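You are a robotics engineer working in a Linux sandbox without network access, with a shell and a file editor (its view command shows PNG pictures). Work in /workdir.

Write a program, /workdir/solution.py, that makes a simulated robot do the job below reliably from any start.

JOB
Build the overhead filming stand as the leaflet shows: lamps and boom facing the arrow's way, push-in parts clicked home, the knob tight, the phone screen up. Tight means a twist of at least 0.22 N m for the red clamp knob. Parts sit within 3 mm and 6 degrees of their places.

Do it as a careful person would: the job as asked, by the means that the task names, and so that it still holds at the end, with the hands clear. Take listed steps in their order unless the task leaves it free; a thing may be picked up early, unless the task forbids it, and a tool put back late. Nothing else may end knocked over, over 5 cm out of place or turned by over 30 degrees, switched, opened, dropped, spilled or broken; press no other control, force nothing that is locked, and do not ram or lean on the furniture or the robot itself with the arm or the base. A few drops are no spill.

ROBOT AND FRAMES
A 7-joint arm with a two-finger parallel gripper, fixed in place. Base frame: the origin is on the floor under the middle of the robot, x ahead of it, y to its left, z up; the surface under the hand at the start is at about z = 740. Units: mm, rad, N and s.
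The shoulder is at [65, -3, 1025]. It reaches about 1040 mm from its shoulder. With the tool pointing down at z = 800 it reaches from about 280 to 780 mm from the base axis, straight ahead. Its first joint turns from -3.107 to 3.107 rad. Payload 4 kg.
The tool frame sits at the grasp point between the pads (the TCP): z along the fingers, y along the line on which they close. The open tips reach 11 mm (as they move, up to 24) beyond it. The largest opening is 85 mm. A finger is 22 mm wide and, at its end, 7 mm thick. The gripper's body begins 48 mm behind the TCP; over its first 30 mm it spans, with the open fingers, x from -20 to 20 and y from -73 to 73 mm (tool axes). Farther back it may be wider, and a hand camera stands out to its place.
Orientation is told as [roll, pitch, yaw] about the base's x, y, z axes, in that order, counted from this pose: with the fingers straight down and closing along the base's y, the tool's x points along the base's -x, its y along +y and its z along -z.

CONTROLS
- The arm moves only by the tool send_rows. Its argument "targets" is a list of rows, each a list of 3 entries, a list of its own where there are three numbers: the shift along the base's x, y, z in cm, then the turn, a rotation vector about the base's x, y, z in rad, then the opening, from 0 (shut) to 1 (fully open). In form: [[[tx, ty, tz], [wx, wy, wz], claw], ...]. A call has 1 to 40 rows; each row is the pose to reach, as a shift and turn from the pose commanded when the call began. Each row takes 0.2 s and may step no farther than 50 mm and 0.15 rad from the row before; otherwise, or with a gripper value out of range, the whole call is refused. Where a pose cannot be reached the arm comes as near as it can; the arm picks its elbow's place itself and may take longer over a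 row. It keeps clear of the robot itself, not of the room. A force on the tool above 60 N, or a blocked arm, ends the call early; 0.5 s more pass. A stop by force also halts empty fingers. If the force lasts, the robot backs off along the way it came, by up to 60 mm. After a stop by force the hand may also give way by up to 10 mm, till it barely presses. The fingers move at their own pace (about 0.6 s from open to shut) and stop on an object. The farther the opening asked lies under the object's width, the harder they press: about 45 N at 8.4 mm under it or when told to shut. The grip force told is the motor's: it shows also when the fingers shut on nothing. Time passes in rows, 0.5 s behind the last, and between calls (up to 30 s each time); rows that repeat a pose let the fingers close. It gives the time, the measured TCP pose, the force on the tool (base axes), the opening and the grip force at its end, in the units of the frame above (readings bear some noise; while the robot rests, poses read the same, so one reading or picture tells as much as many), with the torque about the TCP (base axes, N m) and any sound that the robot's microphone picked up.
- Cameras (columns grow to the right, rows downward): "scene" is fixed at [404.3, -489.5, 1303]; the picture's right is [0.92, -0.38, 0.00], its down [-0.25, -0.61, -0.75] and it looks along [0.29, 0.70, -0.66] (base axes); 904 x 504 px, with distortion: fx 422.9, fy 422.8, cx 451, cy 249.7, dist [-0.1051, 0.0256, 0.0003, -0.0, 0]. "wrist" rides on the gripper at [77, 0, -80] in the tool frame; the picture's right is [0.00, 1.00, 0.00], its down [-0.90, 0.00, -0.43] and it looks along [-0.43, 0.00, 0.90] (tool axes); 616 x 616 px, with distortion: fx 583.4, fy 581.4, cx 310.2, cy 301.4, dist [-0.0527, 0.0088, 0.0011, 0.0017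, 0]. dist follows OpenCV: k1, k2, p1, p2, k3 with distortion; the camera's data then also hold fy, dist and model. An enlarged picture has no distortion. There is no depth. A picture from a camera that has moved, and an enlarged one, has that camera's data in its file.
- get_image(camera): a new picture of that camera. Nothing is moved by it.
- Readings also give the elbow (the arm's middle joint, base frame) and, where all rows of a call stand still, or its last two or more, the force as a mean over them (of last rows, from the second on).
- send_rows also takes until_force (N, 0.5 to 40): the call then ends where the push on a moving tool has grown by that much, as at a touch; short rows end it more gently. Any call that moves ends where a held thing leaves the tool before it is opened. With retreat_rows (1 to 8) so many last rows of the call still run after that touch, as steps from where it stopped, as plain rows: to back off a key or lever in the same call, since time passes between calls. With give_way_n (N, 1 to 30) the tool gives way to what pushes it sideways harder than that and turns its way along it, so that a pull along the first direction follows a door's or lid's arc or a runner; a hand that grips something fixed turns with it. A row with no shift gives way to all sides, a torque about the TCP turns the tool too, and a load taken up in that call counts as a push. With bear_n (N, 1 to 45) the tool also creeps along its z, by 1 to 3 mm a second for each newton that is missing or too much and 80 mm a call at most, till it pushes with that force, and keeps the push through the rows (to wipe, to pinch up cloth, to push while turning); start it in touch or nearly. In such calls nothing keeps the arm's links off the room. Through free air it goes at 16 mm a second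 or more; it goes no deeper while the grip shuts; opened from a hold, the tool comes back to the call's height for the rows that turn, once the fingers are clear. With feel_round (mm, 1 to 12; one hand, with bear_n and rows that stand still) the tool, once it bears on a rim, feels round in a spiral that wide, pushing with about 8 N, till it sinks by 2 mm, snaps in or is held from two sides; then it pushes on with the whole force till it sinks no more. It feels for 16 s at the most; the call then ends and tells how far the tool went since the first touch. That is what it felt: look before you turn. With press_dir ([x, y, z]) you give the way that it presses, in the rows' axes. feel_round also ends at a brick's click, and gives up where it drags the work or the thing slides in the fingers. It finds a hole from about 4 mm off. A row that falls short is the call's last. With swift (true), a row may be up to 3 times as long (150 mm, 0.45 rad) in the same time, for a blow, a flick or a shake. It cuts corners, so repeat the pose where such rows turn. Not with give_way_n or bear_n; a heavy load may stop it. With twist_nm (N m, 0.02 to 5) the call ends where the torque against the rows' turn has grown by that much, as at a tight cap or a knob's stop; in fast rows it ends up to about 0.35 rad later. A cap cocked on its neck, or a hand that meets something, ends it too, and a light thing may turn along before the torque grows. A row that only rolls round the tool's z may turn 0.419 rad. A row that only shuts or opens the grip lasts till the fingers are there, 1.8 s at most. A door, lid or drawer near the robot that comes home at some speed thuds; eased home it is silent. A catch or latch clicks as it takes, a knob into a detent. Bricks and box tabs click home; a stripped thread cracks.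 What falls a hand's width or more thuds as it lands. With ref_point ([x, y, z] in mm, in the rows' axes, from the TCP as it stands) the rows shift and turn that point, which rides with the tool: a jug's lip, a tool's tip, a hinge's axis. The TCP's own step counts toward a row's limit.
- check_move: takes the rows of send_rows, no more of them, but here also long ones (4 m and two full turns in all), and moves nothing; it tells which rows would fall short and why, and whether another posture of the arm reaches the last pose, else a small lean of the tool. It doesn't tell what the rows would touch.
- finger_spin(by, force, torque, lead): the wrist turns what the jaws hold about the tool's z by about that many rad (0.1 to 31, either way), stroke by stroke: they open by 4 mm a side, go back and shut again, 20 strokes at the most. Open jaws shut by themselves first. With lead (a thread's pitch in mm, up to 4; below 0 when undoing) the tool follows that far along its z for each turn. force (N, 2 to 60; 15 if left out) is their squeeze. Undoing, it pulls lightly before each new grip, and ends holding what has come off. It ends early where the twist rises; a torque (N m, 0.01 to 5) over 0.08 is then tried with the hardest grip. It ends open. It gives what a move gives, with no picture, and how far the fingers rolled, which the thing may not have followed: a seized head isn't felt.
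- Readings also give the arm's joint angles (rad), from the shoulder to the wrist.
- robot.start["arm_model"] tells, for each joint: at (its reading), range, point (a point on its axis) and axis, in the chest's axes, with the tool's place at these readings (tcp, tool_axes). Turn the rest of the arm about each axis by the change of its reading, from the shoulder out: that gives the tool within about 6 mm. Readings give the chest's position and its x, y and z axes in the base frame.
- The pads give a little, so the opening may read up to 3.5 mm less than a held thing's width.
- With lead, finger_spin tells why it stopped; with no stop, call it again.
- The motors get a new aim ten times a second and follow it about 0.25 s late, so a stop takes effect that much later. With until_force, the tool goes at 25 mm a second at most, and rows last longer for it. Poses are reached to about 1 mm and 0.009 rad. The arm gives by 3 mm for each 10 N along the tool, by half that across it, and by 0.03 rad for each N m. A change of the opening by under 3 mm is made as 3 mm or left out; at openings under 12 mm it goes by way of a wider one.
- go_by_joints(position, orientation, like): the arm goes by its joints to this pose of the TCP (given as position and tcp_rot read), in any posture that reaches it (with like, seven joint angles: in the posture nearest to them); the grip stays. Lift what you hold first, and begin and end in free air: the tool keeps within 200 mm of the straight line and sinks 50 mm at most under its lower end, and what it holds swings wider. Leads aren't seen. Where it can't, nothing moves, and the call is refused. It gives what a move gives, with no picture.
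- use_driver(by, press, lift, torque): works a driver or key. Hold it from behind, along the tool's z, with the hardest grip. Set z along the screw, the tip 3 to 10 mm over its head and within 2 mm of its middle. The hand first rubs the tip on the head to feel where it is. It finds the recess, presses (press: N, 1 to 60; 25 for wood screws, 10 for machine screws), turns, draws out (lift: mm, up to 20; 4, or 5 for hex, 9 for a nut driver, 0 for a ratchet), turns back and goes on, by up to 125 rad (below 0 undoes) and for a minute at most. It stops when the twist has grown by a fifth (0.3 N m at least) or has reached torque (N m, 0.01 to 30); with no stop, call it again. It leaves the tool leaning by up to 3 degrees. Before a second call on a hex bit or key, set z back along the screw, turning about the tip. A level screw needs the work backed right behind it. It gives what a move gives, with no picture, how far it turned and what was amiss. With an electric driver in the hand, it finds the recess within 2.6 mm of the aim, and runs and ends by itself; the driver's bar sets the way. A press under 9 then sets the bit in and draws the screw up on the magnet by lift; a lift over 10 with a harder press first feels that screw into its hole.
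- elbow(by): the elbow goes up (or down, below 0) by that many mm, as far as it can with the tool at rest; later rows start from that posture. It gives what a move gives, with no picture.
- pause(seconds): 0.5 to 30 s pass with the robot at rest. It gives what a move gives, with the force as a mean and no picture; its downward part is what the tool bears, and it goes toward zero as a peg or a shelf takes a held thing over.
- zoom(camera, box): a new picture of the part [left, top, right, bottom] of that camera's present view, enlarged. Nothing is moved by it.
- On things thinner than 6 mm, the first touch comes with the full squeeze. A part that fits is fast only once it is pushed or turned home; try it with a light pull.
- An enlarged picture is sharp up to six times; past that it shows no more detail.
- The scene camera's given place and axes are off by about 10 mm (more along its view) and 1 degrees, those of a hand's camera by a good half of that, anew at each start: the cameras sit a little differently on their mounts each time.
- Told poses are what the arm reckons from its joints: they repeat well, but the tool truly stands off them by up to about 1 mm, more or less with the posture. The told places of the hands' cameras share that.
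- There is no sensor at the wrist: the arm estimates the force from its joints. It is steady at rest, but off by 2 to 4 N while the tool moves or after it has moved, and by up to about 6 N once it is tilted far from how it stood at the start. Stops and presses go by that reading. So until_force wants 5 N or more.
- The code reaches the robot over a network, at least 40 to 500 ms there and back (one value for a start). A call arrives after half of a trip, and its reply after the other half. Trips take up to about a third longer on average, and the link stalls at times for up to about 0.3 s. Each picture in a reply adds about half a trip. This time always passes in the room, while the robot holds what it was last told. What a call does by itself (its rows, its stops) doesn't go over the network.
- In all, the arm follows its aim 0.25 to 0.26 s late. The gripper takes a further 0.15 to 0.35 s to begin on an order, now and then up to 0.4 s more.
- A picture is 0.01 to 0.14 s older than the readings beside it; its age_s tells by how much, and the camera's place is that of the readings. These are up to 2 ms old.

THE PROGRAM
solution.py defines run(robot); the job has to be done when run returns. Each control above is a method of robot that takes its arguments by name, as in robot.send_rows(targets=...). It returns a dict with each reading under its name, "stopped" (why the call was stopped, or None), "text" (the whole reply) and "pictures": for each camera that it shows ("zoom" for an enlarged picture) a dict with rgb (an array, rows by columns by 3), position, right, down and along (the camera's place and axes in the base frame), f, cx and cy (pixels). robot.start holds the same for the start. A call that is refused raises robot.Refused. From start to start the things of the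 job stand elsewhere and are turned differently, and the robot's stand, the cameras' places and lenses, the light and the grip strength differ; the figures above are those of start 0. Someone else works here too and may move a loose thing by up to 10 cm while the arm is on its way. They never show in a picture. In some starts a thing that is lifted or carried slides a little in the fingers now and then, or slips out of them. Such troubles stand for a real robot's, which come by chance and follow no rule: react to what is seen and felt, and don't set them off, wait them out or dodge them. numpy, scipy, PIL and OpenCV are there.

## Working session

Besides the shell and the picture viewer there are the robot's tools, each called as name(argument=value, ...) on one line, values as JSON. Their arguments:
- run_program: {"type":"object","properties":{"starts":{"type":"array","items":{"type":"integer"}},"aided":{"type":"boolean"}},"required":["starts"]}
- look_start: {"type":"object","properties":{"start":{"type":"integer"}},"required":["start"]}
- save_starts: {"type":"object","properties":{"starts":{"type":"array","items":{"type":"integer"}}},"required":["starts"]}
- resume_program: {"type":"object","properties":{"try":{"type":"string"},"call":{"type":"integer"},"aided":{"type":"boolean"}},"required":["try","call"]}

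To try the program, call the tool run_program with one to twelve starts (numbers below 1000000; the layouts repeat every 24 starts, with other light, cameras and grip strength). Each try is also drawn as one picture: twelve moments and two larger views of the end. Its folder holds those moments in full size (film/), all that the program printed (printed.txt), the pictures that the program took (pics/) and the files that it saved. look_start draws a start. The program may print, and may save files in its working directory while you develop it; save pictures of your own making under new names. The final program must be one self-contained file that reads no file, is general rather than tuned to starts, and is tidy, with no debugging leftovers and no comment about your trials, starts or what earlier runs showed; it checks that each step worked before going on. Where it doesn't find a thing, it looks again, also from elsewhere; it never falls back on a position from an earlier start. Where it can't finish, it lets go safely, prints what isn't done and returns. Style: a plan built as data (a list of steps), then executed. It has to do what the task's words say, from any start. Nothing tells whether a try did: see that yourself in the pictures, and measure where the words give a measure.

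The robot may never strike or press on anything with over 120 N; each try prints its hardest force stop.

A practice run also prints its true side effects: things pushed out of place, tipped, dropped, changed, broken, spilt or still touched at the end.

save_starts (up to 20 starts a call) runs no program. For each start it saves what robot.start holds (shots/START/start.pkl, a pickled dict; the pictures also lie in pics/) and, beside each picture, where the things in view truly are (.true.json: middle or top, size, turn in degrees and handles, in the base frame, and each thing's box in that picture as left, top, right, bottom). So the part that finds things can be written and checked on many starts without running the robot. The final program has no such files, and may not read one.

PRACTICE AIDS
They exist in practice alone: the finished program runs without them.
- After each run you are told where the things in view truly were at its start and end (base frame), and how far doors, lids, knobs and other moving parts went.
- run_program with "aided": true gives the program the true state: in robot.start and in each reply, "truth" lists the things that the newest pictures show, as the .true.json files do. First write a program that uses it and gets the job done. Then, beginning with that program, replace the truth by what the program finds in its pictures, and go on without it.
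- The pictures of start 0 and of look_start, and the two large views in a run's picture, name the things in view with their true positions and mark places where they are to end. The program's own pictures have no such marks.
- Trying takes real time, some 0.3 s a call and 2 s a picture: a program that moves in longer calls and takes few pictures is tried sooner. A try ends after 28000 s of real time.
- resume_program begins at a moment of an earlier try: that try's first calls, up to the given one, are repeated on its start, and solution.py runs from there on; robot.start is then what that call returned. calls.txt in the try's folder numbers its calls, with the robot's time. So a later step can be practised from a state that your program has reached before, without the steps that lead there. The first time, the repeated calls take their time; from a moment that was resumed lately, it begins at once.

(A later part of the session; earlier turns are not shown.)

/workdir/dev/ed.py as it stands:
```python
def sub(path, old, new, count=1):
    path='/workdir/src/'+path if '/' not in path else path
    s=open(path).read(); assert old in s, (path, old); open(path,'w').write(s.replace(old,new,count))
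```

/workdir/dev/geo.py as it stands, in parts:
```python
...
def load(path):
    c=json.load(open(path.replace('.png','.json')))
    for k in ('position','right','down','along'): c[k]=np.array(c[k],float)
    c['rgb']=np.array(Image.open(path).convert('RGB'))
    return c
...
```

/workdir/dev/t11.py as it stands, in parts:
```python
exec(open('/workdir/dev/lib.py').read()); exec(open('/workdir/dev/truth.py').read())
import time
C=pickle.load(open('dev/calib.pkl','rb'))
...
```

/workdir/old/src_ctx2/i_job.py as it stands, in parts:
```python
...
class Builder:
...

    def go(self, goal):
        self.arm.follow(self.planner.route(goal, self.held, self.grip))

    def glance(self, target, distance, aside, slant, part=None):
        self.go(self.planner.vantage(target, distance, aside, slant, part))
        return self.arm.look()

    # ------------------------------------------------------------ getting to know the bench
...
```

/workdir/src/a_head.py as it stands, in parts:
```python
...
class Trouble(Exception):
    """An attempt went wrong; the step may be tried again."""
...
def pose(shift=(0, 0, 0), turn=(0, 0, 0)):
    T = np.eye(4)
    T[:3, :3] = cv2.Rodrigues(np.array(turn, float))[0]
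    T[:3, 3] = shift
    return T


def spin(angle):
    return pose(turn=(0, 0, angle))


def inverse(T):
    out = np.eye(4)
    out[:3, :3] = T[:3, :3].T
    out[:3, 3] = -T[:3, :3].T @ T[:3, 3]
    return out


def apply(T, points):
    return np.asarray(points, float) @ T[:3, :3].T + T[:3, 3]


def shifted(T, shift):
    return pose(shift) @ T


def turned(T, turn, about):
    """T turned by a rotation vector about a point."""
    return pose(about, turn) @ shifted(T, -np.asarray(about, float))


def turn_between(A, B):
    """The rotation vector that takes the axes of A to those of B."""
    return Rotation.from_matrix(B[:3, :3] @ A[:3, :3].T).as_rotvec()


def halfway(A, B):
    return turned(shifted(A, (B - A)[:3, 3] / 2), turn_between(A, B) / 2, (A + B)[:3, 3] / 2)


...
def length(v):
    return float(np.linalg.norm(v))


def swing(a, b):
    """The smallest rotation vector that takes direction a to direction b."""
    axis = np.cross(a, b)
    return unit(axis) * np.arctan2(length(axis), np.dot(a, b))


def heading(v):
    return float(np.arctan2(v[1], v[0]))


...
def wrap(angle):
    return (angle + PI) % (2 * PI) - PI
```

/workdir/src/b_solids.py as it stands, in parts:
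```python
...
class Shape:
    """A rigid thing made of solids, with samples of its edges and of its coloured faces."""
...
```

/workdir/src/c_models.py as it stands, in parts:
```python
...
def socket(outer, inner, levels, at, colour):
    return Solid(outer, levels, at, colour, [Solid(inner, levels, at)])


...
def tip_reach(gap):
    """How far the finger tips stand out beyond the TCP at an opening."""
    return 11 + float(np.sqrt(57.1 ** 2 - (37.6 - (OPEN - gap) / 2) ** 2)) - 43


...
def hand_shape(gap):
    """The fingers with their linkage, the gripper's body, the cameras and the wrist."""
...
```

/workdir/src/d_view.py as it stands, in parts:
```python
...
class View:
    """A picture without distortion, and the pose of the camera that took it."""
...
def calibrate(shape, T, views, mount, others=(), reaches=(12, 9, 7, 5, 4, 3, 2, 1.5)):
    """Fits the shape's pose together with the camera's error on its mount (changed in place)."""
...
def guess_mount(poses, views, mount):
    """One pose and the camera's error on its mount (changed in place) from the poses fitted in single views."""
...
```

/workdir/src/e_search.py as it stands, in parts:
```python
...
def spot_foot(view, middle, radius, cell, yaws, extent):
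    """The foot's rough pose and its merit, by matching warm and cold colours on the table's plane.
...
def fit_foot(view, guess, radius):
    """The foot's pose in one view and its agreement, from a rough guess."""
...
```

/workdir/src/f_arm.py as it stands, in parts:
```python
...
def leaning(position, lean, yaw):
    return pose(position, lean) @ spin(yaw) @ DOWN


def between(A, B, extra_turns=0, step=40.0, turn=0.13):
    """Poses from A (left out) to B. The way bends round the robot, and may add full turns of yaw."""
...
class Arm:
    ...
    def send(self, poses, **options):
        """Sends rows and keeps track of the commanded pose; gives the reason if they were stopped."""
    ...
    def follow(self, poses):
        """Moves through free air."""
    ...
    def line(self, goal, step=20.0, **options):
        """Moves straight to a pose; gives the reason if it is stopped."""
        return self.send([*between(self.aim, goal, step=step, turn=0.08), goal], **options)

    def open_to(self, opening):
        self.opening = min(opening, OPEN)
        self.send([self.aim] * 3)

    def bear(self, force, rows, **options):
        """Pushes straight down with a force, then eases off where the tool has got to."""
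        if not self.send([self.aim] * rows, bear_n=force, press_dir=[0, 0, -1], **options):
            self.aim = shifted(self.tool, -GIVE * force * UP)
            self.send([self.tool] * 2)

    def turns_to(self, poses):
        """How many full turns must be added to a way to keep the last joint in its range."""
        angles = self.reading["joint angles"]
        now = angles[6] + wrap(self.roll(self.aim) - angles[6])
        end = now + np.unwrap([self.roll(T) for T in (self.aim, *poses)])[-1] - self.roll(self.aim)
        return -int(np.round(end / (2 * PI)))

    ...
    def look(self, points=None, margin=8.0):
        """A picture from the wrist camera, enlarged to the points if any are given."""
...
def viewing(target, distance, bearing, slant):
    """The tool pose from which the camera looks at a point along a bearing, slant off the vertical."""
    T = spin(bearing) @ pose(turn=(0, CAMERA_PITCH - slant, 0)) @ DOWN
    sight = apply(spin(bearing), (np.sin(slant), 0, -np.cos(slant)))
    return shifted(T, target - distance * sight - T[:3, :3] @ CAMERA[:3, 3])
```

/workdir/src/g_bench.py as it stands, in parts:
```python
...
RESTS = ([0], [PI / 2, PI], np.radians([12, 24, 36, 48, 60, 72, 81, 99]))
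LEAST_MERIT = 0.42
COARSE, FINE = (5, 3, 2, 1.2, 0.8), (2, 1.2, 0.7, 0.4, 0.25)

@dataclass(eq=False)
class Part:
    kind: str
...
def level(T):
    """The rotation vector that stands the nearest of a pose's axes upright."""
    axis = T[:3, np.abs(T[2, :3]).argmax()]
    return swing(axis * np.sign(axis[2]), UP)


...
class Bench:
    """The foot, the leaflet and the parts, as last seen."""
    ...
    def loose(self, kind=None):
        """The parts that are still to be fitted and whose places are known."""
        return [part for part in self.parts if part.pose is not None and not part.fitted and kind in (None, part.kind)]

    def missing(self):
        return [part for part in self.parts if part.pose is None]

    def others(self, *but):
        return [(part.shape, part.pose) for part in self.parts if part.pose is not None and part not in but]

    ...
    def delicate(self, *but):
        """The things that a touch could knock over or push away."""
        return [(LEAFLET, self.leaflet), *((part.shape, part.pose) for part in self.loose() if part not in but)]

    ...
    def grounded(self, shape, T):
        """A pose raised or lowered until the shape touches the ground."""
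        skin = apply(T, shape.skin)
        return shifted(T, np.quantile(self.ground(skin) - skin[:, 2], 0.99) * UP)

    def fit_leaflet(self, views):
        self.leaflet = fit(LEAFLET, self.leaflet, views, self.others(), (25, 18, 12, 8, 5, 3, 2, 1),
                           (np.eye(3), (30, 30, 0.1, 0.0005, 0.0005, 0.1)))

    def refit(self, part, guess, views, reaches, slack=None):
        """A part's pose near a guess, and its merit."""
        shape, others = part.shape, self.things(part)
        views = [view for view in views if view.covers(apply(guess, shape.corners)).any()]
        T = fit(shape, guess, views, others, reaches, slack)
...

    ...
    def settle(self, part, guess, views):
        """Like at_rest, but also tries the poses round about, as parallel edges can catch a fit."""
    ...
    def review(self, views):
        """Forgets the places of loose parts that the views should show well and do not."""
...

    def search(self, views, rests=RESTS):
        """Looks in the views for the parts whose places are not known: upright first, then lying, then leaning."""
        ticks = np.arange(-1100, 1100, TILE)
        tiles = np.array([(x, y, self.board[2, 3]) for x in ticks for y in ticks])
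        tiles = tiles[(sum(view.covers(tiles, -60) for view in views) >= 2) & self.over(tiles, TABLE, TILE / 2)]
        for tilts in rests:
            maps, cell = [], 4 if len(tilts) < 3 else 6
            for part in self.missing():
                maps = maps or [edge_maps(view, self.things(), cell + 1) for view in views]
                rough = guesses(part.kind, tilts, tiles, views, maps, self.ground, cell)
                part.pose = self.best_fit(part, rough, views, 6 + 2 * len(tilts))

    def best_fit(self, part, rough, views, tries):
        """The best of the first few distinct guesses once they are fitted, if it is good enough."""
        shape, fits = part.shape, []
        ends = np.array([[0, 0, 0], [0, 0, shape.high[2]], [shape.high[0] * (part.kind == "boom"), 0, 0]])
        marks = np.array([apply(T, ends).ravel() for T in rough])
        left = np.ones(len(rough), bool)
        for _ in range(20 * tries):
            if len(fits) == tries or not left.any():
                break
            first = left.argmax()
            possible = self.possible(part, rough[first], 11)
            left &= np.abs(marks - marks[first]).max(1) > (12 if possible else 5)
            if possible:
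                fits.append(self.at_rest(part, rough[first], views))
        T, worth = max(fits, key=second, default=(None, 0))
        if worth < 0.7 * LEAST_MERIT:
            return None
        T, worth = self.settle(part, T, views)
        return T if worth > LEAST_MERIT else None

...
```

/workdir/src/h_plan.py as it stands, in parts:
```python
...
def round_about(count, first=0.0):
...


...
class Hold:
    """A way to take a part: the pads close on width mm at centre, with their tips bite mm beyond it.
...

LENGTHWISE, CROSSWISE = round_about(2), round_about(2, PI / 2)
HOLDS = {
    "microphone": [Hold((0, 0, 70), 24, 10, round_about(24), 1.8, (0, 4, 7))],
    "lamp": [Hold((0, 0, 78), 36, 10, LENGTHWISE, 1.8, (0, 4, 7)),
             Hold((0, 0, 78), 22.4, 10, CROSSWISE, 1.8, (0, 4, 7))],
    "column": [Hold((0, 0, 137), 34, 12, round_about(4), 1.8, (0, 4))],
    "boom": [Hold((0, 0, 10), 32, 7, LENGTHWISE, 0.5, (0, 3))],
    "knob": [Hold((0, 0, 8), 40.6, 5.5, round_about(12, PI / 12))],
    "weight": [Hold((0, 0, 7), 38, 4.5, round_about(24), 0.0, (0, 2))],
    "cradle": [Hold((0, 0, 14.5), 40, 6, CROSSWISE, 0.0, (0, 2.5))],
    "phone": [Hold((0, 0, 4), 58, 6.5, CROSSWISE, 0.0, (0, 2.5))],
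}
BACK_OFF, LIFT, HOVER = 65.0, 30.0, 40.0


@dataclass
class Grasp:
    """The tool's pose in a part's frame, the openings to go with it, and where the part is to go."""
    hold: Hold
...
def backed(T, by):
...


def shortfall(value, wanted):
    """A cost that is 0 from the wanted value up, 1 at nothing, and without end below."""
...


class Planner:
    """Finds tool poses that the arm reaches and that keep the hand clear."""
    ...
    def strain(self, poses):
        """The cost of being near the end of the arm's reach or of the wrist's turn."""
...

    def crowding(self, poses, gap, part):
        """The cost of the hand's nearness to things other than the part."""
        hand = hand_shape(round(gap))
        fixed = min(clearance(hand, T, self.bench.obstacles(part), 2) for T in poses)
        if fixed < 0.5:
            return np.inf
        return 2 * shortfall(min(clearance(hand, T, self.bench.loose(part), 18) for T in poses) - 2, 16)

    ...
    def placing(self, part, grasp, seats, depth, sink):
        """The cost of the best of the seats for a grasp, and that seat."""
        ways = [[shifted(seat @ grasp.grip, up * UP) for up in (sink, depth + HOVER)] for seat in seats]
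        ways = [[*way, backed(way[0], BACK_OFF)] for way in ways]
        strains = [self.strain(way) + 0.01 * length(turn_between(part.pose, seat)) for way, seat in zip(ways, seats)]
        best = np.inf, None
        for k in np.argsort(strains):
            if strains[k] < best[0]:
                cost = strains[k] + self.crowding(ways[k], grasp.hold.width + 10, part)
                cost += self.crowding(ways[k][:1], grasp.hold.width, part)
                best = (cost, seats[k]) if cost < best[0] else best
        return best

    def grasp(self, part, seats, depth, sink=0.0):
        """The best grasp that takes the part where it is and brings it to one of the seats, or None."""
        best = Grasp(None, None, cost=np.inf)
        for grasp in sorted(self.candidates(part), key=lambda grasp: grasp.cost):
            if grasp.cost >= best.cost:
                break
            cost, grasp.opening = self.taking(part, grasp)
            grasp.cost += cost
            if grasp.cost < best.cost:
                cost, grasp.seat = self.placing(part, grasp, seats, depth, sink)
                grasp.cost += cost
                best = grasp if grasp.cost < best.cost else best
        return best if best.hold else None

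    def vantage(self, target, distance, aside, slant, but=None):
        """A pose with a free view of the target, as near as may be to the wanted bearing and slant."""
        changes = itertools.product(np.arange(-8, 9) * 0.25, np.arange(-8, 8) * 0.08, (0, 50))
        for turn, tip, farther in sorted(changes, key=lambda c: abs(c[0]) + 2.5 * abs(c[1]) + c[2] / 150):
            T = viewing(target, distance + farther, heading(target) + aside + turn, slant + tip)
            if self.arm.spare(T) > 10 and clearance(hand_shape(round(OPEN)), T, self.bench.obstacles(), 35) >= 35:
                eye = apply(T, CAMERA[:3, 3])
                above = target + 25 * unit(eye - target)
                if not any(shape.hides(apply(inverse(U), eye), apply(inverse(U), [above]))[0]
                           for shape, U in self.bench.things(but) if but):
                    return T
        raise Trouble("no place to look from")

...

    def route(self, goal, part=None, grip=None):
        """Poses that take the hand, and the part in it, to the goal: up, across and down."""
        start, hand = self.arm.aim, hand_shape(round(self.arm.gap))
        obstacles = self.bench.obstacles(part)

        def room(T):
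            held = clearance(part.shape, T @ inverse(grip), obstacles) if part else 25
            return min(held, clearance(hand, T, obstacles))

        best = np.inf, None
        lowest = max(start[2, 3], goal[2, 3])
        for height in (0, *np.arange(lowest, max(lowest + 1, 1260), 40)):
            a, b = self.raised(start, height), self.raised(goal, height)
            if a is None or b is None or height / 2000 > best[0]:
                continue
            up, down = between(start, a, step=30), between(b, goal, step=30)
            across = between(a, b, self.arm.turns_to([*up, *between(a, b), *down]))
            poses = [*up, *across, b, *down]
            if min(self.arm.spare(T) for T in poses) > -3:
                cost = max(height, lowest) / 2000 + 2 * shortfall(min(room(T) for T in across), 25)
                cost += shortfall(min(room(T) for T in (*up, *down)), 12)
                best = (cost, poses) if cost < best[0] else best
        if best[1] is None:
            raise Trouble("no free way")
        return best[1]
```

View /workdir/dev/a.png

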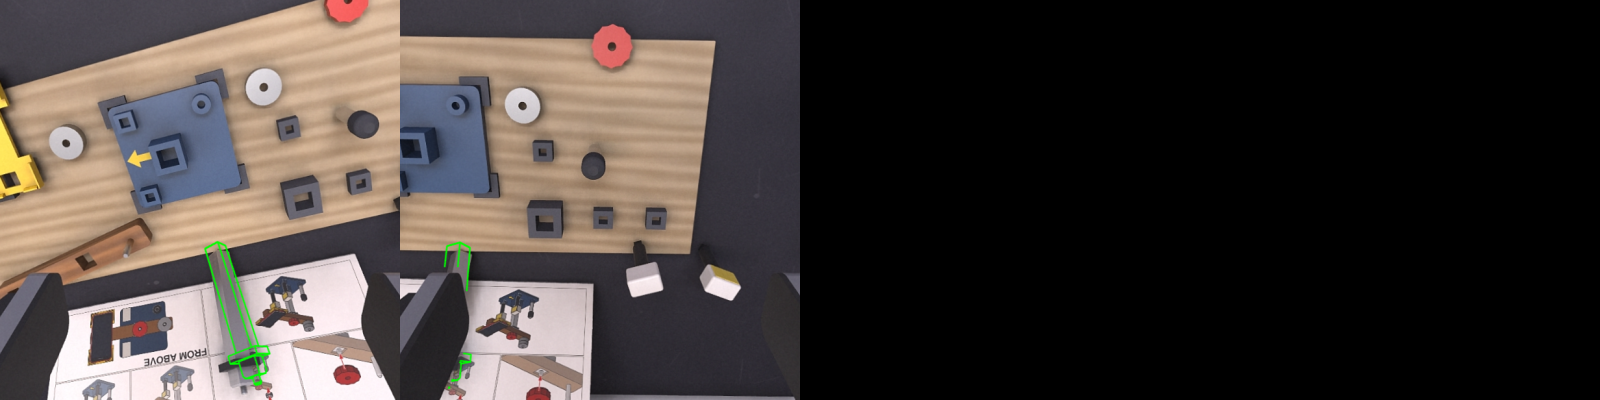

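```bash
cd /workdir; python3 - <<'EOF'
exec(open('dev/ed.py').read())
sub('g_bench.py','''self.best_fit(part, rough, views, 6 + 2 * len(tilts))''','''self.best_fit(part, rough, views, 10 * len(tilts))''')
sub('g_bench.py','''            if len(fits) == tries or not left.any():
                break''','''            if len(fits) == tries or not left.any() or any(worth > 0.6 for _, worth in fits[:-2]):
                break''')
s=open('src/h_plan.py').read()
a=s.index('LENGTHWISE, CROSSWISE ='); b=s.index('@dataclass\nclass Grasp')
s=s[:a]+'''LENGTHWISE, CROSSWISE = round_about(2), round_about(2, PI / 2)
HOLDS = {
    "microphone": [Hold((0, 0, 70), 24, 10, round_about(24), 1.8, (0, 4, 7))],
    "lamp": [Hold((0, 0, 78), 36, 10, LENGTHWISE, 1.8, (0, 4, 7)),
             Hold((0, 0, 78), 22.4, 10, CROSSWISE, 1.8, (0, 4, 7))],
    "column": [Hold((0, 0, 137), 34, 12, round_about(4), 1.8, (0, 4))],
    "boom": [Hold((x, 0, 10), 32, 7, LENGTHWISE, 0.65, (0, 3), cost) for x, cost in ((0, 0), (28, 0.1), (55, 0.6))],
    "knob": [Hold((0, 0, 8), 40.6, 4.5, round_about(12, PI / 12), 0.0, (0, 2))],
    "weight": [Hold((0, 0, 7), 38, 4.5, round_about(24), 0.0, (0, 2))],
    "cradle": [Hold((0, 0, 14.5), 40, 6, CROSSWISE, 0.0, (0, 2.5)),
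               *(Hold((0, y, 17.5), 67, 8, CROSSWISE, 0.0, (0, 4), 0.7) for y in (48, -48))],
    "phone": [Hold((0, y, 4), 58, 6.5, CROSSWISE, 0.0, (0, 2, 3.5), abs(y) / 40) for y in (0, 12, -12)],
}
BACK_OFF, LIFT, HOVER = 65.0, 30.0, 40.0
PARKING = [(x, y, 0) for y in (-185, -235) for x in range(-360, 361, 40)]


'''+s[b:]
s=s.replace('self.bench.loose(part)','self.bench.delicate(part)')
s=s.replace('''        strains = [self.strain(way) + 0.01 * length(turn_between(part.pose, seat)) for way, seat in zip(ways, seats)]''','''        strains = [self.strain(way) + 0.01 * length(turn_between(part.pose, seat)) + 0.6 * (1 - seat[2, 2])
                   for way, seat in zip(ways, seats)]''')
s=s.replace('''    def vantage(self''','''    def parking(self, part):
        """Poses, upright or as the part lies now, on the most open spots of the table in front of the board."""
        bench, shape = self.bench, part.shape
        taken = np.vstack([apply(T, other.corners) for other, T in bench.others(part)])[:, :2]

        def cost(spot):
            room = np.linalg.norm(taken - spot[:2], axis=1).min() - shape.radius
            return 9 * shortfall(room, 70) + abs(length(spot[:2]) - 480) / 200 + length(spot - part.middle) / 1000

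        rests = [np.eye(4)]
        if part.pose[2, 2] < 0.7:
            rests.append(pose(turn=level(part.pose)) @ part.pose)
        seats = []
        for spot in sorted(apply(bench.board, PARKING), key=cost)[:2]:
            for rest, yaw in itertools.product(rests, round_about(12, heading(bench.board[:3, 0]))):
                T = spin(yaw) @ rest
                T = bench.grounded(shape, shifted(T, spot - apply(T, shape.middle)))
                if not bench.over(apply(T, shape.corners), BOARD, 8).any():
                    seats.append(T)
        return seats

    def touch(self, point):
        """The pose in which the shut fingers touch a point from above."""
        poses = [leaning(point + tip_reach(0) * UP, (0, 0, 0), yaw) for yaw in round_about(12)]
        return min(poses, key=lambda T: self.strain([T]) + self.crowding([shifted(T, 3 * UP)], 0, None)
                   + 0.1 * length(turn_between(T, self.arm.aim)))

    def vantage(self''')
s=s.replace('''    def route(self, goal, part=None, grip=None):
        """Poses that take the hand, and the part in it, to the goal: up, across and down."""
        start, hand = self.arm.aim, hand_shape(round(self.arm.gap))''','''    def route(self, goal):
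        """Poses that take the hand, and the part in it, to the goal: up, across and down."""
        start, part, grip = self.arm.aim, self.arm.load, self.arm.grip
        hand = hand_shape(round(max(self.arm.gap, self.arm.opening)))''')
s=s.rstrip()+'''

    def go(self, goal):
        self.arm.follow(self.route(goal))


'''
open('src/h_plan.py','w').write(s)
EOF
cat > src/i_scout.py <<'EOF'
# ---------------------------------------------------------------- looking

FOOT_VIEWS = [(0.6, 0.85), (1.6, 0.05), (PI, 0.15), (-1.6, 0.75), (-0.5, 0.4)]
SURVEY = [(330, 90, -0.6, 0.5), (170, 110, -0.5, 0.4), (10, 110, -0.3, 0.4), (-150, 110, -0.9, 0.45),
          (-300, 110, -0.2, 0.5), (-330, -120, -0.3, 0.3), (-150, -150, -0.9, 0.3), (40, -150, -0.4, 0.15),
          (260, -120, -0.9, 0.4)]
WIDE_SURVEY = [(480, 0, -0.3, 0.5), (360, 280, -0.3, 0.7), (100, 200, -1.2, 0.6), (0, 220, 0.9, 0.7),
               (-100, 220, -0.3, 0.7), (-280, 300, -0.3, 0.7), (-450, 250, -0.3, 0.6), (-520, 0, -0.3, 0.5)]
KIT_SHAPE = Shape(FOOT.solids + BOARD.solids, 3.0)
ALL_YAWS = np.radians(np.arange(0, 360, 3))


def visit(arm, goal):
    """Moves high above the table, before anything is known of what stands on it."""
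    arm.follow(between(arm.aim, goal, arm.turns_to(between(arm.aim, goal))))


def foot_guesses(arm):
    """Rough poses of the foot: from the fixed camera, then from the wrist camera all round the robot."""
    yield spot_foot(View(arm.robot.start["pictures"]["scene"]), (0, 0), 800, 6.0, ALL_YAWS, 420)[0]
    found = []
    for bearing in np.radians(np.arange(120, -121, -30)):
        target = apply(spin(bearing), (560, 0, TABLE_HEIGHT))
        visit(arm, viewing(target, 480, bearing - 0.3, 0.5))
        found.append(spot_foot(arm.look(), target, 200, 4.0, ALL_YAWS, 110))
    yield from (T for T, _ in sorted(found, key=second, reverse=True)[:3])


def find_foot(arm):
    """The foot's pose and close views of it, which also tell how the wrist camera sits on its mount."""
    visit(arm, shifted(arm.aim, max(0, 1040 - arm.aim[2, 3]) * UP))
    for foot in foot_guesses(arm):
        out = heading(foot[:3, 3])
        visit(arm, viewing(apply(foot, (0, 0, 20)), 420, out + 0.6, 0.55))
        foot, share = fit_foot(arm.look(), foot, 90)
        if share > 0.35:
            views = []
            for aside, slant in FOOT_VIEWS:
                visit(arm, viewing(apply(foot, (0, 0, 20)), 370 if slant < 0.6 else 430, out + aside, slant))
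                views.append(arm.look(apply(foot, FOOT.corners), 15))
            return guess_mount([fit_foot(view, foot, 40)[0] for view in views], views, arm.mount), views
    raise Trouble("the foot was not found")


class Scout:
    """Keeps the bench's model up to date by looking."""

    def __init__(self, arm):
        foot, close = find_foot(arm)
        self.arm, self.bench = arm, Bench(foot)
        self.planner = Planner(arm, self.bench)
        views = self.tour(SURVEY)
        self.bench.board = self.bench.foot.pose = calibrate(KIT_SHAPE, foot, close + views, arm.mount)
        self.bench.leaflet = self.bench.board @ LEAFLET_PLACE
        self.bench.fit_leaflet(views)
        self.survey(views)

    def glance(self, target, distance, aside, slant, part=None):
        self.planner.go(self.planner.vantage(target, distance, aside, slant, part))
        return self.arm.look()

    def tour(self, stops):
        return [self.glance(apply(self.bench.board, (x, y, 20)), 450, aside, slant) for x, y, aside, slant in stops]

    def survey(self, views):
        """Searches views of the board for the missing parts, then the whole table."""
        self.bench.search(views, RESTS[:1])
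        if self.bench.missing():
            self.bench.search(views + self.tour(WIDE_SURVEY))
        note("survey", self.bench)

    def seek(self, place=None):
        """Looks for the missing parts round a place, then everywhere."""
        bench = self.bench
        if place is not None:
            x, y, _ = apply(inverse(bench.board), place)
            views = self.tour([(x + dx, min(y + dy, 220), aside, 0.5) for dx, dy, aside in
                               ((60, 40, -1.2), (-60, 40, -0.3), (-60, -60, -1.0), (60, -60, 0.5))])
            bench.review(views)
            bench.search(views)
            note("seek", bench)
        if bench.missing():
            views = self.tour(SURVEY)
            bench.review(views)
            self.survey(views)

    def locate(self, part):
        """Fits a loose part anew from two sides and checks its neighbours; seeks what is no longer there."""
        place = part.middle
        views = [self.glance(place, 380, aside, 0.6, part) for aside in (-1.4, -0.25)]
        T, worth = self.bench.settle(part, part.pose, views)
        note("locate", part, T, worth, views)
        part.pose = T if worth > LEAST_MERIT else None
        lost = len(self.bench.missing()) - (part.pose is None)
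        self.bench.review(views)
        if len(self.bench.missing()) > lost:
            self.seek(place)
            return False
        return True

    def inspect(self, part, seat):
        """Fits a part near a seat from two sides, and with it the stand; gives its pose, or None if it is not there."""
        bench = self.bench
        views = [self.glance(apply(seat, part.shape.middle), 300, aside, 0.8, part) for aside in (-1.4, -0.25)]
        T, worth = max((bench.refit(part, shifted(seat, up * UP), views, (3, *FINE), (np.eye(3), (2, 2, 3, 0.03, 0.03, 0.1)))
                        for up in (0, 4)), key=second)
        note("inspect", part, T, worth, views)
        for other in bench.parts:
            if other.fitted and other is not part and other.kind in ("boom", "cradle"):
                U, good = bench.refit(other, other.pose, views, (3, *FINE), (np.eye(3), (0.5, 0.5, 0.5, 0.02, 0.01, 0.02)))
                note("stand", other, U, good, views)
                other.pose = U if good > LEAST_MERIT else other.pose
        return T if worth > LEAST_MERIT else None


EOF
cat > src/j_job.py <<'EOF'
# ---------------------------------------------------------------- the job

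@dataclass(frozen=True)
class Step:
    """Puts a part at a seat in the frame of an earlier step's part.

    The part goes depth mm in. The hand leaves it short mm above the seat, and finish names what takes it home.
    """
    name: str
    kind: str
    host: str
    seat: tuple
    depth: float
    finish: str = None
    short: float = 0.0


PLAN = [
    Step("microphone", "microphone", "foot", (-40, -43, 13), 12, "press"),
    Step("left lamp", "lamp", "foot", (44, 45, 13), 12, "press"),
    Step("right lamp", "lamp", "foot", (44, -45, 13), 12, "press"),
    Step("column", "column", "foot", (8, 0, 12), 28, "press"),
    Step("boom", "boom", "column", (0, 0, 141), 26),
    Step("knob", "knob", "column", (0, 0, 161), 6.5, "screw", 5.5),
    Step("lower weight", "weight", "boom", (PIN, 0, 20), 34),
    Step("upper weight", "weight", "boom", (PIN, 0, 34), 20),
    Step("cradle", "cradle", "boom", (SLOT, 0, 8), 12, "press", 4.5),
    Step("phone", "phone", "cradle", (0, 0, 17), 6.5),
]
ATTEMPTS = 5
AWKWARD = 1.3
PRESS_POINTS = {"microphone": (0, 0, 84), "lamp": (0, 0, 92), "column": (0, 0, 167.5), "cradle": (0, 0, 17)}
THREAD_PITCH = 1.25
TIGHT = 0.33


def seats(step, host_pose):
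    """The poses that are equally right for a step's part."""
    return [host_pose @ pose(step.seat) @ spin(angle) for angle in round_about(FOLDS[step.kind] or 12)]


def misfit(step, host_pose, T):
    """How far a pose is off a step's seat: sideways and upwards in mm, and in rad."""
    D = inverse(host_pose @ pose(step.seat)) @ T
    folds = FOLDS[step.kind]
    yaw = wrap(folds * heading(D[:3, 0])) / max(folds, 1)
    return length(D[:2, 3]), D[2, 3], float(np.hypot(yaw, length(swing(UP, D[:3, 2]))))


class Builder:
    def __init__(self, scout):
        self.scout, self.arm, self.bench, self.planner = scout, scout.arm, scout.bench, scout.planner
        self.stand = {"foot": self.bench.foot}
        self.checked = {}

    # ------------------------------------------------------------ taking and leaving

    def take(self, part, grasp):
        arm = self.arm
        arm.opening = grasp.opening
        self.planner.go(backed(part.pose @ grasp.grip, BACK_OFF))
        view = arm.look()
        T, worth = self.bench.refit(part, part.pose, [view], FINE[:-1], (np.eye(3), (1, 1, 0.5, 0.01, 0.01, 0.03)))
        note("before grasp", part, T, worth, [view])
        if worth < 0.8 * LEAST_MERIT:
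            raise Trouble(f"the {part.kind} is not where it was")
        part.pose = T
        if arm.line(part.pose @ grasp.grip, until_force=10):
            raise Trouble("the hand met something")
        arm.open_to(0)
        if not -4 < arm.gap - grasp.hold.width < 2.5:
            raise Trouble(f"the fingers closed to {arm.gap} mm on the {part.kind}")
        arm.load, arm.hold, arm.grip = part, grasp.hold, grasp.grip
        arm.line(shifted(arm.aim, LIFT * UP))

    def measure(self, host=None):
        """Fits the held part, which may have slid in the fingers, and its host in one picture."""
        arm, bench, part = self.arm, self.bench, self.arm.load
        view = arm.look(apply(arm.aim @ inverse(arm.grip), part.shape.corners), 22)
        tool = view.hand[0][1]
        part.pose = tool @ inverse(arm.grip)
        fits = [bench.refit(part, part.pose, [view], FINE, (tool[:3, :3], (1, 0.7, 1, 0.01, 0.02, 0.015)))]
        for x, z, tilt in ((0, 0, 0), (0, 5, 0), (0, -5, 0), (4, 0, 0), (-4, 0, 0), (0, 0, 0.12), (0, 0, -0.12)):
            guess = tool @ pose((x, 0, z), (0, tilt, 0)) @ inverse(arm.grip)
            fits.append(bench.refit(part, guess, [view], (4, 3, *FINE), (tool[:3, :3], (5, 0.7, 5, 0.01, 0.15, 0.015))))
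        T, worth = max(fits, key=second)
        T, worth = fits[0] if fits[0][1] > 0.93 * worth else (T, worth)
        note("in hand", part, T, worth, [view])
        if worth < 0.7 * LEAST_MERIT:
            raise Trouble(f"the {part.kind} does not show in the fingers")
        part.pose, arm.grip = T, inverse(T) @ tool
        if host:
            T, worth = bench.refit(host, host.pose, [view], FINE, (np.eye(3), (1, 1, 0.3, 0.001, 0.001, 0.004)))
            note("host", host, T, worth, [view])
            host.pose = T if worth > 0.7 * LEAST_MERIT else host.pose

    def let_go(self):
        arm = self.arm
        arm.load.pose, arm.load = arm.tool @ inverse(arm.grip), None
        arm.open_to(arm.hold.width + 12)
        arm.line(backed(arm.aim, BACK_OFF))

    def set_down(self, seat):
        """Puts the held part down on the table."""
        arm = self.arm
        self.planner.go(shifted(seat @ arm.grip, HOVER * UP))
        self.measure()
        arm.line(shifted(seat @ arm.grip, 6 * UP), until_force=7)
        arm.line(shifted(seat @ arm.grip, -3 * UP), step=3, until_force=6)
        self.let_go()

    def park(self, part, most=np.inf):
        """Moves a part to an open spot, if that costs less than most."""
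        grasp = self.planner.grasp(part, self.planner.parking(part), 0, most=most)
        note("park", part.kind, grasp)
        if grasp:
            self.take(part, grasp)
            self.set_down(grasp.seat)
        return grasp

    # ------------------------------------------------------------ looking ahead

    def later_cost(self, part, steps):
        """What taking a part will cost once the steps before its own have made the stand bigger."""
        future = copy.copy(self.bench)
        last = max(k for k, step in enumerate(steps) if step.kind == part.kind)
        gone = {step.kind for step in steps[:last]} - {part.kind}
        future.parts = [other for other in self.bench.parts if other.fitted or other.kind not in gone]
        poses = {name: other.pose for name, other in self.stand.items()}
        for step in steps[:last]:
            poses[step.name] = poses[step.host] @ pose(step.seat)
            future.parts.append(Part(step.kind, poses[step.name], True))
        step = steps[last]
        grasp = Planner(self.arm, future).grasp(part, seats(step, poses[step.host]), step.depth, step.short, 3 * AWKWARD)
        return grasp.cost if grasp else np.inf

    def clear_ahead(self, steps):
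        """Parks the parts that the growing stand would keep the hand from."""
        for part in self.bench.loose():
            if part.kind in ("microphone", "lamp", steps[0].kind) or part.pose is None:
                continue
            if part in self.checked and length(self.checked[part] - part.middle) < 6:
                continue
            cost = self.later_cost(part, steps)
            note("ahead", part.kind, cost)
            if cost > AWKWARD and self.planner.grasp(part, self.planner.parking(part), 0, most=cost - 0.5):
                while part.pose is not None and not self.scout.locate(part):
                    pass
                cost = self.later_cost(part, steps)
                if cost > AWKWARD:
                    self.park(part, cost - 0.5)
                    continue
            if cost <= AWKWARD:
                self.checked[part] = part.middle

    # ------------------------------------------------------------ putting a part in

    def choose(self, step):
        """A part for the step and a grasp that takes it to its seat, after parking it if need be."""
        for _ in range(5):
            if not self.bench.loose(step.kind):
                self.scout.seek()
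            if not self.bench.loose(step.kind):
                raise Trouble(f"no {step.kind} was found")
            if not all(part.pose is not None and self.scout.locate(part) for part in self.bench.loose(step.kind)):
                continue
            choices = [(part, self.planner.grasp(part, seats(step, self.stand[step.host].pose), step.depth, step.short))
                       for part in self.bench.loose(step.kind)]
            part, grasp = min(choices, key=lambda choice: choice[1].cost if choice[1] else np.inf)
            if grasp:
                note("grasp", grasp)
                return part, grasp
            if not any(self.park(part) for part, _ in choices):
                break
        raise Trouble(f"no way to take the {step.kind}")

    def insert(self, step, seat):
        """Lines the held part up over its seat and slides it in, feeling for the hole if it stays on the rim."""
        arm, part, host = self.arm, self.arm.load, self.stand[step.host]
        seat = inverse(host.pose) @ seat

        def above(height):
            return shifted(host.pose @ seat @ arm.grip, height * UP)

        def height():
            return arm.tool[2, 3] - above(0)[2, 3]

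        over = above(step.depth + HOVER)
        self.planner.go(over if step.host == "foot" else over @ pose((0, 35, 0)))
        for _ in range(3):
            self.measure(host)
            arm.line(above(step.depth + HOVER))
            arm.line(above(step.depth + 4), until_force=7)
            self.measure(host)
            arm.line(above(step.depth + 2), until_force=7)
            arm.line(above(step.short - 2), step=5, until_force=7)
            note("lowered", height())
            if height() > step.short + 3:
                arm.bear(12, 5, feel_round=3)
                note("felt", height())
            self.measure(host)
            aside, up, turn = misfit(step, host.pose, part.pose)
            note("misfit", aside, up, turn)
            if aside < 2 and up < step.short + 3.5 and turn < 0.1:
                return
            arm.line(shifted(arm.aim, (step.depth - up + HOVER) * UP))
        raise Trouble(f"the {step.kind} did not go in")

    def press(self, step, part):
        """Pushes a part with the shut finger tips, harder and harder until it clicks."""
        arm = self.arm
        wanted = 1 + sum(other.finish == "press" and other.name in self.stand for other in PLAN)
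        if arm.clicks >= wanted:
            return
        touch = self.planner.touch(apply(part.pose, PRESS_POINTS[part.kind]))
        arm.open_to(0)
        self.planner.go(shifted(touch, 25 * UP))
        arm.look()
        arm.line(shifted(touch, 5 * UP), until_force=7)
        arm.line(shifted(touch, -7 * UP), step=4, until_force=7)
        for force in (12, 18, 24, 30, 38):
            if arm.clicks < wanted:
                arm.bear(force, 12)
                note("pressed", force, arm.tool[2, 3] - touch[2, 3], arm.clicks)
        arm.line(shifted(touch, 40 * UP))
        arm.open_to(OPEN)
        if arm.clicks < wanted:
            raise Trouble(f"the {part.kind} did not click")

    def screw(self, step, part):
        """Turns the knob down in half turns, leaning on it so that the column stays in its socket."""
        arm = self.arm
        home = self.stand[step.host].pose @ pose(step.seat)
        axis, free = part.pose[:3, 3], []
        arm.line(shifted(arm.aim, (home[2, 3] + 5.5 - part.pose[2, 3]) * UP))

        def roll(angle, sink, stride, **options):
            start, count = arm.aim, int(np.ceil(abs(angle) / stride))
            return arm.send([shifted(turned(start, angle * u * UP, axis), -sink * u * UP)
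                             for u in np.arange(1, count + 1) / count], **options)

        def twist():
            return arm.reading["ft_torque"][2]

        lowest = arm.aim[2, 3] - 5.5
        for stroke in range(16):
            arm.line(shifted(arm.aim, -2.5 * UP))
            if stroke == 0:
                roll(2.4 - arm.reading["joint angles"][6], 0, 0.14)
                roll(-PI / 2, 0.3, 0.08)
            if roll(-PI, THREAD_PITCH / 2, 0.08, twist_nm=0.17) or (len(free) > 3 and twist() > np.median(free) + 0.17):
                arm.line(shifted(arm.tool, -2.5 * UP))
                twists = []
                while len(twists) < 15:
                    roll(-0.04, 0, 0.015)
                    twists.append(twist() - np.median(free or [0.1]))
                    note("twist", twists[-1])
                    if len(twists) > 1 and min(twists[-2:]) > TIGHT:
                        roll(0.02, -2.5, 0.007)
                        return self.let_go()
            else:
                free.append(twist())
            note("stroke", twist(), arm.clicks, arm.tool[2, 3] - lowest)
            arm.line(shifted(arm.aim, max(2.5, lowest - arm.aim[2, 3]) * UP))
            arm.load = None
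            arm.open_to(arm.hold.width + 12)
            roll(np.round((1.5 - arm.reading["joint angles"][6]) / (PI / 6)) * PI / 6, 0, 0.3)
            arm.load = part
            arm.open_to(0)
        raise Trouble("the knob did not get tight")

    # ------------------------------------------------------------ a whole step

    def perform(self, steps):
        step, host = steps[0], self.stand[steps[0].host]
        self.clear_ahead(steps)
        part, grasp = self.choose(step)
        self.take(part, grasp)
        self.insert(step, grasp.seat)
        if step.finish != "screw":
            self.let_go()
        if step.finish:
            getattr(self, step.finish)(step, part)
        seat = min(seats(step, host.pose), key=lambda T: length(turn_between(T, part.pose)))
        T = self.scout.inspect(part, seat)
        if T is None:
            raise Trouble(f"the {step.name} does not show in its place")
        aside, up, turn = misfit(step, host.pose, T)
        note("result", aside, up, turn)
        part.pose, part.fitted = halfway(T, seat) if step.kind not in ("boom", "cradle") else T, True
        self.stand[step.name] = part


def run(robot):
    builder = Builder(Scout(Arm(robot)))
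    for k in range(len(PLAN)):
        note("STEP", k)
        builder.perform(PLAN[k:])
EOF
python3 - <<'EOF'
exec(open('/workdir/dev/ed.py').read())
sub('h_plan.py','''    def grasp(self, part, seats, depth, sink=0.0):
        """The best grasp that takes the part where it is and brings it to one of the seats, or None."""
        best = Grasp(None, None, cost=np.inf)''','''    def grasp(self, part, seats, depth, sink=0.0, most=np.inf):
        """The best grasp that takes the part where it is and brings it to one of the seats, if one costs under most."""
        best = Grasp(None, None, cost=most)''')
EOF
cat > dev/t13.py <<'EOF'
exec(open('/workdir/dev/lib.py').read())
import time
def note(*a): pass
C=pickle.load(open('dev/calib.pkl','rb'))
class R:
    def __init__(s,n): s.start=pickle.load(open(f'shots/{n}/start.pkl','rb'))
class S: pass
def c(g): return round(g.cost,2) if g else None
for s in map(int,sys.argv[1:]):
    F,m,L=C[s]; b=Bench(F); b.leaflet=L; arm=Arm(R(s)); pl=Planner(arm,b)
    for p,(k,T) in zip(b.parts[1:],pickle.load(open(f'dev/bench{s}.pkl','rb'))[-10:]): p.pose=T
    sc=S(); sc.arm,sc.bench,sc.planner=arm,b,pl; sc.locate=lambda p:True
    B=Builder(sc)
    def park(part,most=np.inf):
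        g=pl.grasp(part,pl.parking(part),0,most=most); print('      park',part.kind,c(g),'instead of',round(most+.5,2), g and (apply(inverse(F),g.seat[:3,3]).round(),round(g.seat[2,2],1)))
        if g: part.pose=g.seat
        return g
    B.park=park; sc.seek=lambda *a:None
    print('start',s); line=''
    for k,step in enumerate(PLAN):
        t=time.time(); B.clear_ahead(PLAN[k:]); t0=time.time()-t; t=time.time()
        try:
            p,g=B.choose(step)
        except Trouble as e:
            print('   !!!',step.name,e,round(time.time()-t,1)); p=(b.loose(step.kind) or b.missing())[0]; p.pose=B.stand[step.host].pose@pose(step.seat); p.fitted=True; B.stand[step.name]=p; continue
        t1=time.time()-t
        arm.aim=shifted(p.pose@g.grip,LIFT*UP); arm.reading=dict(arm.reading,finger_gap=g.hold.width); arm.reading['joint angles']=[0]*6+[arm.roll(arm.aim)]; arm.opening=0; arm.load,arm.grip=p,g.grip
        try: w=pl.route(shifted(g.seat@g.grip,(step.depth+HOVER)*UP)); r=''
        except Trouble as e: r='!!!'+str(e)
        arm.load=None
        line+=' | %s %.2f t%.0f %.0f+%.0fs%s'%(step.kind[:3],g.cost,np.degrees(np.arccos(-g.grip[2,2])),t0,t1,r)
        p.pose=g.seat; p.fitted=True; B.stand[step.name]=p
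    print(line)
EOF
sed -i 's/^import time$/import time\ndef note(*a): pass/' dev/t11.py
(OMP_NUM_THREADS=1 timeout 570 python3 -u dev/t11.py 1 2 3 5 > /tmp/o1.txt 2>&1 &  OMP_NUM_THREADS=1 timeout 570 python3 -u dev/t11.py 6 9 11 > /tmp/o2.txt 2>&1; wait); cat /tmp/o1.txt /tmp/o2.txt | grep -E "start|MISS"
```

```text
start 1 [39.3]
start 2 [35.2, (3.7, 1), (13.1, 1), (95.7, 0)]
start 3 [39.5]
start 5 [38.3]
start 6 [38.6]
start 9 [34.8, (10.8, 1), (30.1, 0), (0.0, 0)]
start 11 [36.0, (7.5, 0), (0.0, 0), (0.0, 0)]
```

```bash
cd /workdir; (OMP_NUM_THREADS=1 timeout 570 python3 -u dev/t13.py 0 1 2 3 4 5 > /tmp/o1.txt 2>&1 &  OMP_NUM_THREADS=1 timeout 570 python3 -u dev/t13.py 6 7 8 9 10 11 > /tmp/o2.txt 2>&1; wait); cat /tmp/o1.txt /tmp/o2.txt
```

```text
start 0
      park lamp None instead of inf None
   !!! right lamp no way to take the lamp 4.5
 | mic 0.38 t10 2+6s | lam 0.50 t26 0+3s | col 0.01 t0 0+0s | boo 0.19 t0 0+0s | kno 0.00 t0 0+0s | wei 0.00 t0 0+1s | wei 0.00 t0 0+0s | cra 0.16 t0 0+0s | pho 0.00 t0 0+0s
start 1
      park cradle 0.7 instead of inf (array([ 200., -185.,   -9.]), np.float64(1.0))
      park cradle 0.0 instead of inf (array([ 200., -185.,   -9.]), np.float64(1.0))
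      park cradle 0.0 instead of inf (array([ 200., -185.,   -9.]), np.float64(1.0))
      park cradle 0.0 instead of inf (array([ 200., -185.,   -9.]), np.float64(1.0))
      park cradle 0.0 instead of inf (array([ 200., -185.,   -9.]), np.float64(1.0))
   !!! cradle no way to take the cradle 0.9
      park phone 0.21 instead of inf (array([ 240., -185.,   -9.]), np.float64(1.0))
      park phone 0.21 instead of inf (array([ 240., -185.,   -9.]), np.float64(1.0))
      park phone 0.21 instead of inf (array([ 240., -185.,   -9.]), np.float64(1.0))
      park phone 0.21 instead of inf (array([ 240., -185.,   -9.]), np.float64(1.0))
      park phone 0.21 instead of inf (array([ 240., -185.,   -9.]), np.float64(1.0))
   !!! phone no way to take the phone 1.1
 | mic 0.09 t5 2+1s | lam 4.59 t52 0+6s | lam 0.20 t10 0+0s | col 0.00 t0 0+0s | boo 0.15 t5 0+0s | kno 0.00 t0 0+0s | wei 0.00 t0 0+1s | wei 0.00 t0 0+0s
start 2
      park weight 0.0 instead of inf (array([ 320., -185.,   -9.]), np.float64(1.0))
      park weight 0.0 instead of inf (array([-280., -235.,   -9.]), np.float64(1.0))
      park column None instead of inf None
   !!! column no way to take the column 2.3
 | mic 0.00 t0 16+1s | lam 0.11 t5 3+0s | lam 0.30 t15 2+0s | boo 0.00 t0 0+0s | kno 0.00 t0 0+0s | wei 0.00 t0 0+1s | wei 0.00 t0 0+0s | cra 0.00 t0 0+0s | pho 0.00 t0 0+0s
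start 3
      park weight 0.0 instead of inf (array([ 240., -185.,  -10.]), np.float64(1.0))
 | mic 0.00 t0 7+1s | lam 0.10 t5 0+0s | lam 0.50 t26 0+0s | col 0.09 t5 0+0s | boo 0.16 t5 0+0s | kno 0.00 t0 0+0s | wei 0.00 t0 0+1s | wei 0.03 t0 0+0s | cra 0.70 t0 0+0s | pho 0.00 t0 0+0s
start 4
      park weight 0.0 instead of inf (array([-280., -185.,   -9.]), np.float64(1.0))
 | mic 0.00 t0 7+1s | lam 0.02 t0 0+0s | lam 0.21 t10 0+0s | col 0.01 t0 0+0s | boo 0.02 t0 0+0s | kno 0.00 t0 0+0s | wei 0.00 t0 0+1s | wei 0.00 t0 0+1s | cra 0.16 t0 0+0s | pho 0.00 t0 0+0s
start 5
      park cradle 0.0 instead of inf (array([ 200., -185.,   -9.]), np.float64(1.0))
      park cradle 0.0 instead of inf (array([ 200., -185.,   -9.]), np.float64(1.0))
      park cradle 0.0 instead of inf (array([ 200., -185.,   -9.]), np.float64(1.0))
      park cradle 0.0 instead of inf (array([ 200., -185.,   -9.]), np.float64(1.0))
      park cradle 0.0 instead of inf (array([ 200., -185.,   -9.]), np.float64(1.0))
   !!! cradle no way to take the cradle 0.8
      park phone 0.21 instead of inf (array([ 240., -185.,   -9.]), np.float64(1.0))
      park phone 0.21 instead of inf (array([ 240., -185.,   -9.]), np.float64(1.0))
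      park phone 0.21 instead of inf (array([ 240., -185.,   -9.]), np.float64(1.0))
      park phone 0.21 instead of inf (array([ 240., -185.,   -9.]), np.float64(1.0))
      park phone 0.21 instead of inf (array([ 240., -185.,   -9.]), np.float64(1.0))
   !!! phone no way to take the phone 1.1
 | mic 0.09 t5 2+1s | lam 0.29 t15 0+3s | lam 0.28 t15 0+0s | col 0.00 t0 0+0s | boo 0.21 t5 0+1s | kno 0.00 t0 0+0s | wei 0.00 t0 0+1s | wei 0.00 t0 0+0s
start 6
 | mic 0.09 t5 3+1s | lam 0.20 t10 0+2s | lam 0.22 t10 0+0s | col 0.00 t0 0+0s | boo 0.30 t10 0+1s | kno 0.00 t0 0+0s | wei 0.00 t0 0+1s | wei 0.02 t0 0+0s | cra 0.02 t0 0+0s | pho 0.02 t0 0+0s
start 7
 | mic 0.00 t0 2+1s | lam 0.11 t5 0+0s | lam 0.20 t5 0+0s | col 0.00 t0 0+0s | boo 0.03 t0 0+0s | kno 0.00 t0 0+0s | wei 0.00 t0 0+1s | wei 0.00 t0 0+1s | cra 0.16 t0 0+0s | pho 0.00 t0 0+0s
start 8
      park weight 0.0 instead of inf (array([-320., -185.,  -10.]), np.float64(1.0))
 | mic 0.41 t21 8+5s | lam 0.07 t0 0+7s | lam 2.24 t57 0+5s | col 0.00 t0 0+0s | boo 0.02 t0 0+0s | kno 0.00 t0 0+0s | wei 0.00 t0 0+1s | wei 0.00 t0 0+0s | cra 0.16 t0 0+0s | pho 0.02 t0 0+0s
start 9
      park lamp None instead of inf None
      park lamp 1.47 instead of inf (array([-280., -235.,  -10.]), np.float64(1.0))
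      park lamp None instead of inf None
   !!! right lamp no way to take the lamp 2.7
      park knob None instead of inf None
   !!! knob no way to take the knob 0.0
 | mic 0.04 t0 1+1s | lam 0.25 t10 0+8s | col 0.00 t0 0+0s | boo 0.03 t0 0+0s | wei 0.00 t0 0+1s | wei 0.00 t0 0+0s | cra 0.16 t0 0+0s | pho 0.00 t0 0+0s
start 10
 | mic 0.48 t26 1+8s | lam 1.02 t41 0+9s | lam 0.68 t31 0+1s | col 0.00 t0 0+0s | boo 0.02 t0 0+0s | kno 0.00 t0 0+0s | wei 0.00 t0 0+1s | wei 0.01 t0 0+0s | cra 0.16 t0 0+0s | pho 0.02 t0 0+0s
start 11
 | mic 0.99 t15 1+18s | lam 0.31 t15 0+1s | lam 0.13 t5 0+0s | col 0.00 t0 0+0s | boo 0.01 t0 0+0s | kno 0.00 t0 0+0s | wei 0.00 t0 0+1s | wei 0.00 t0 0+0s | cra 0.01 t0 0+0s | pho 0.02 t0 0+0s
```

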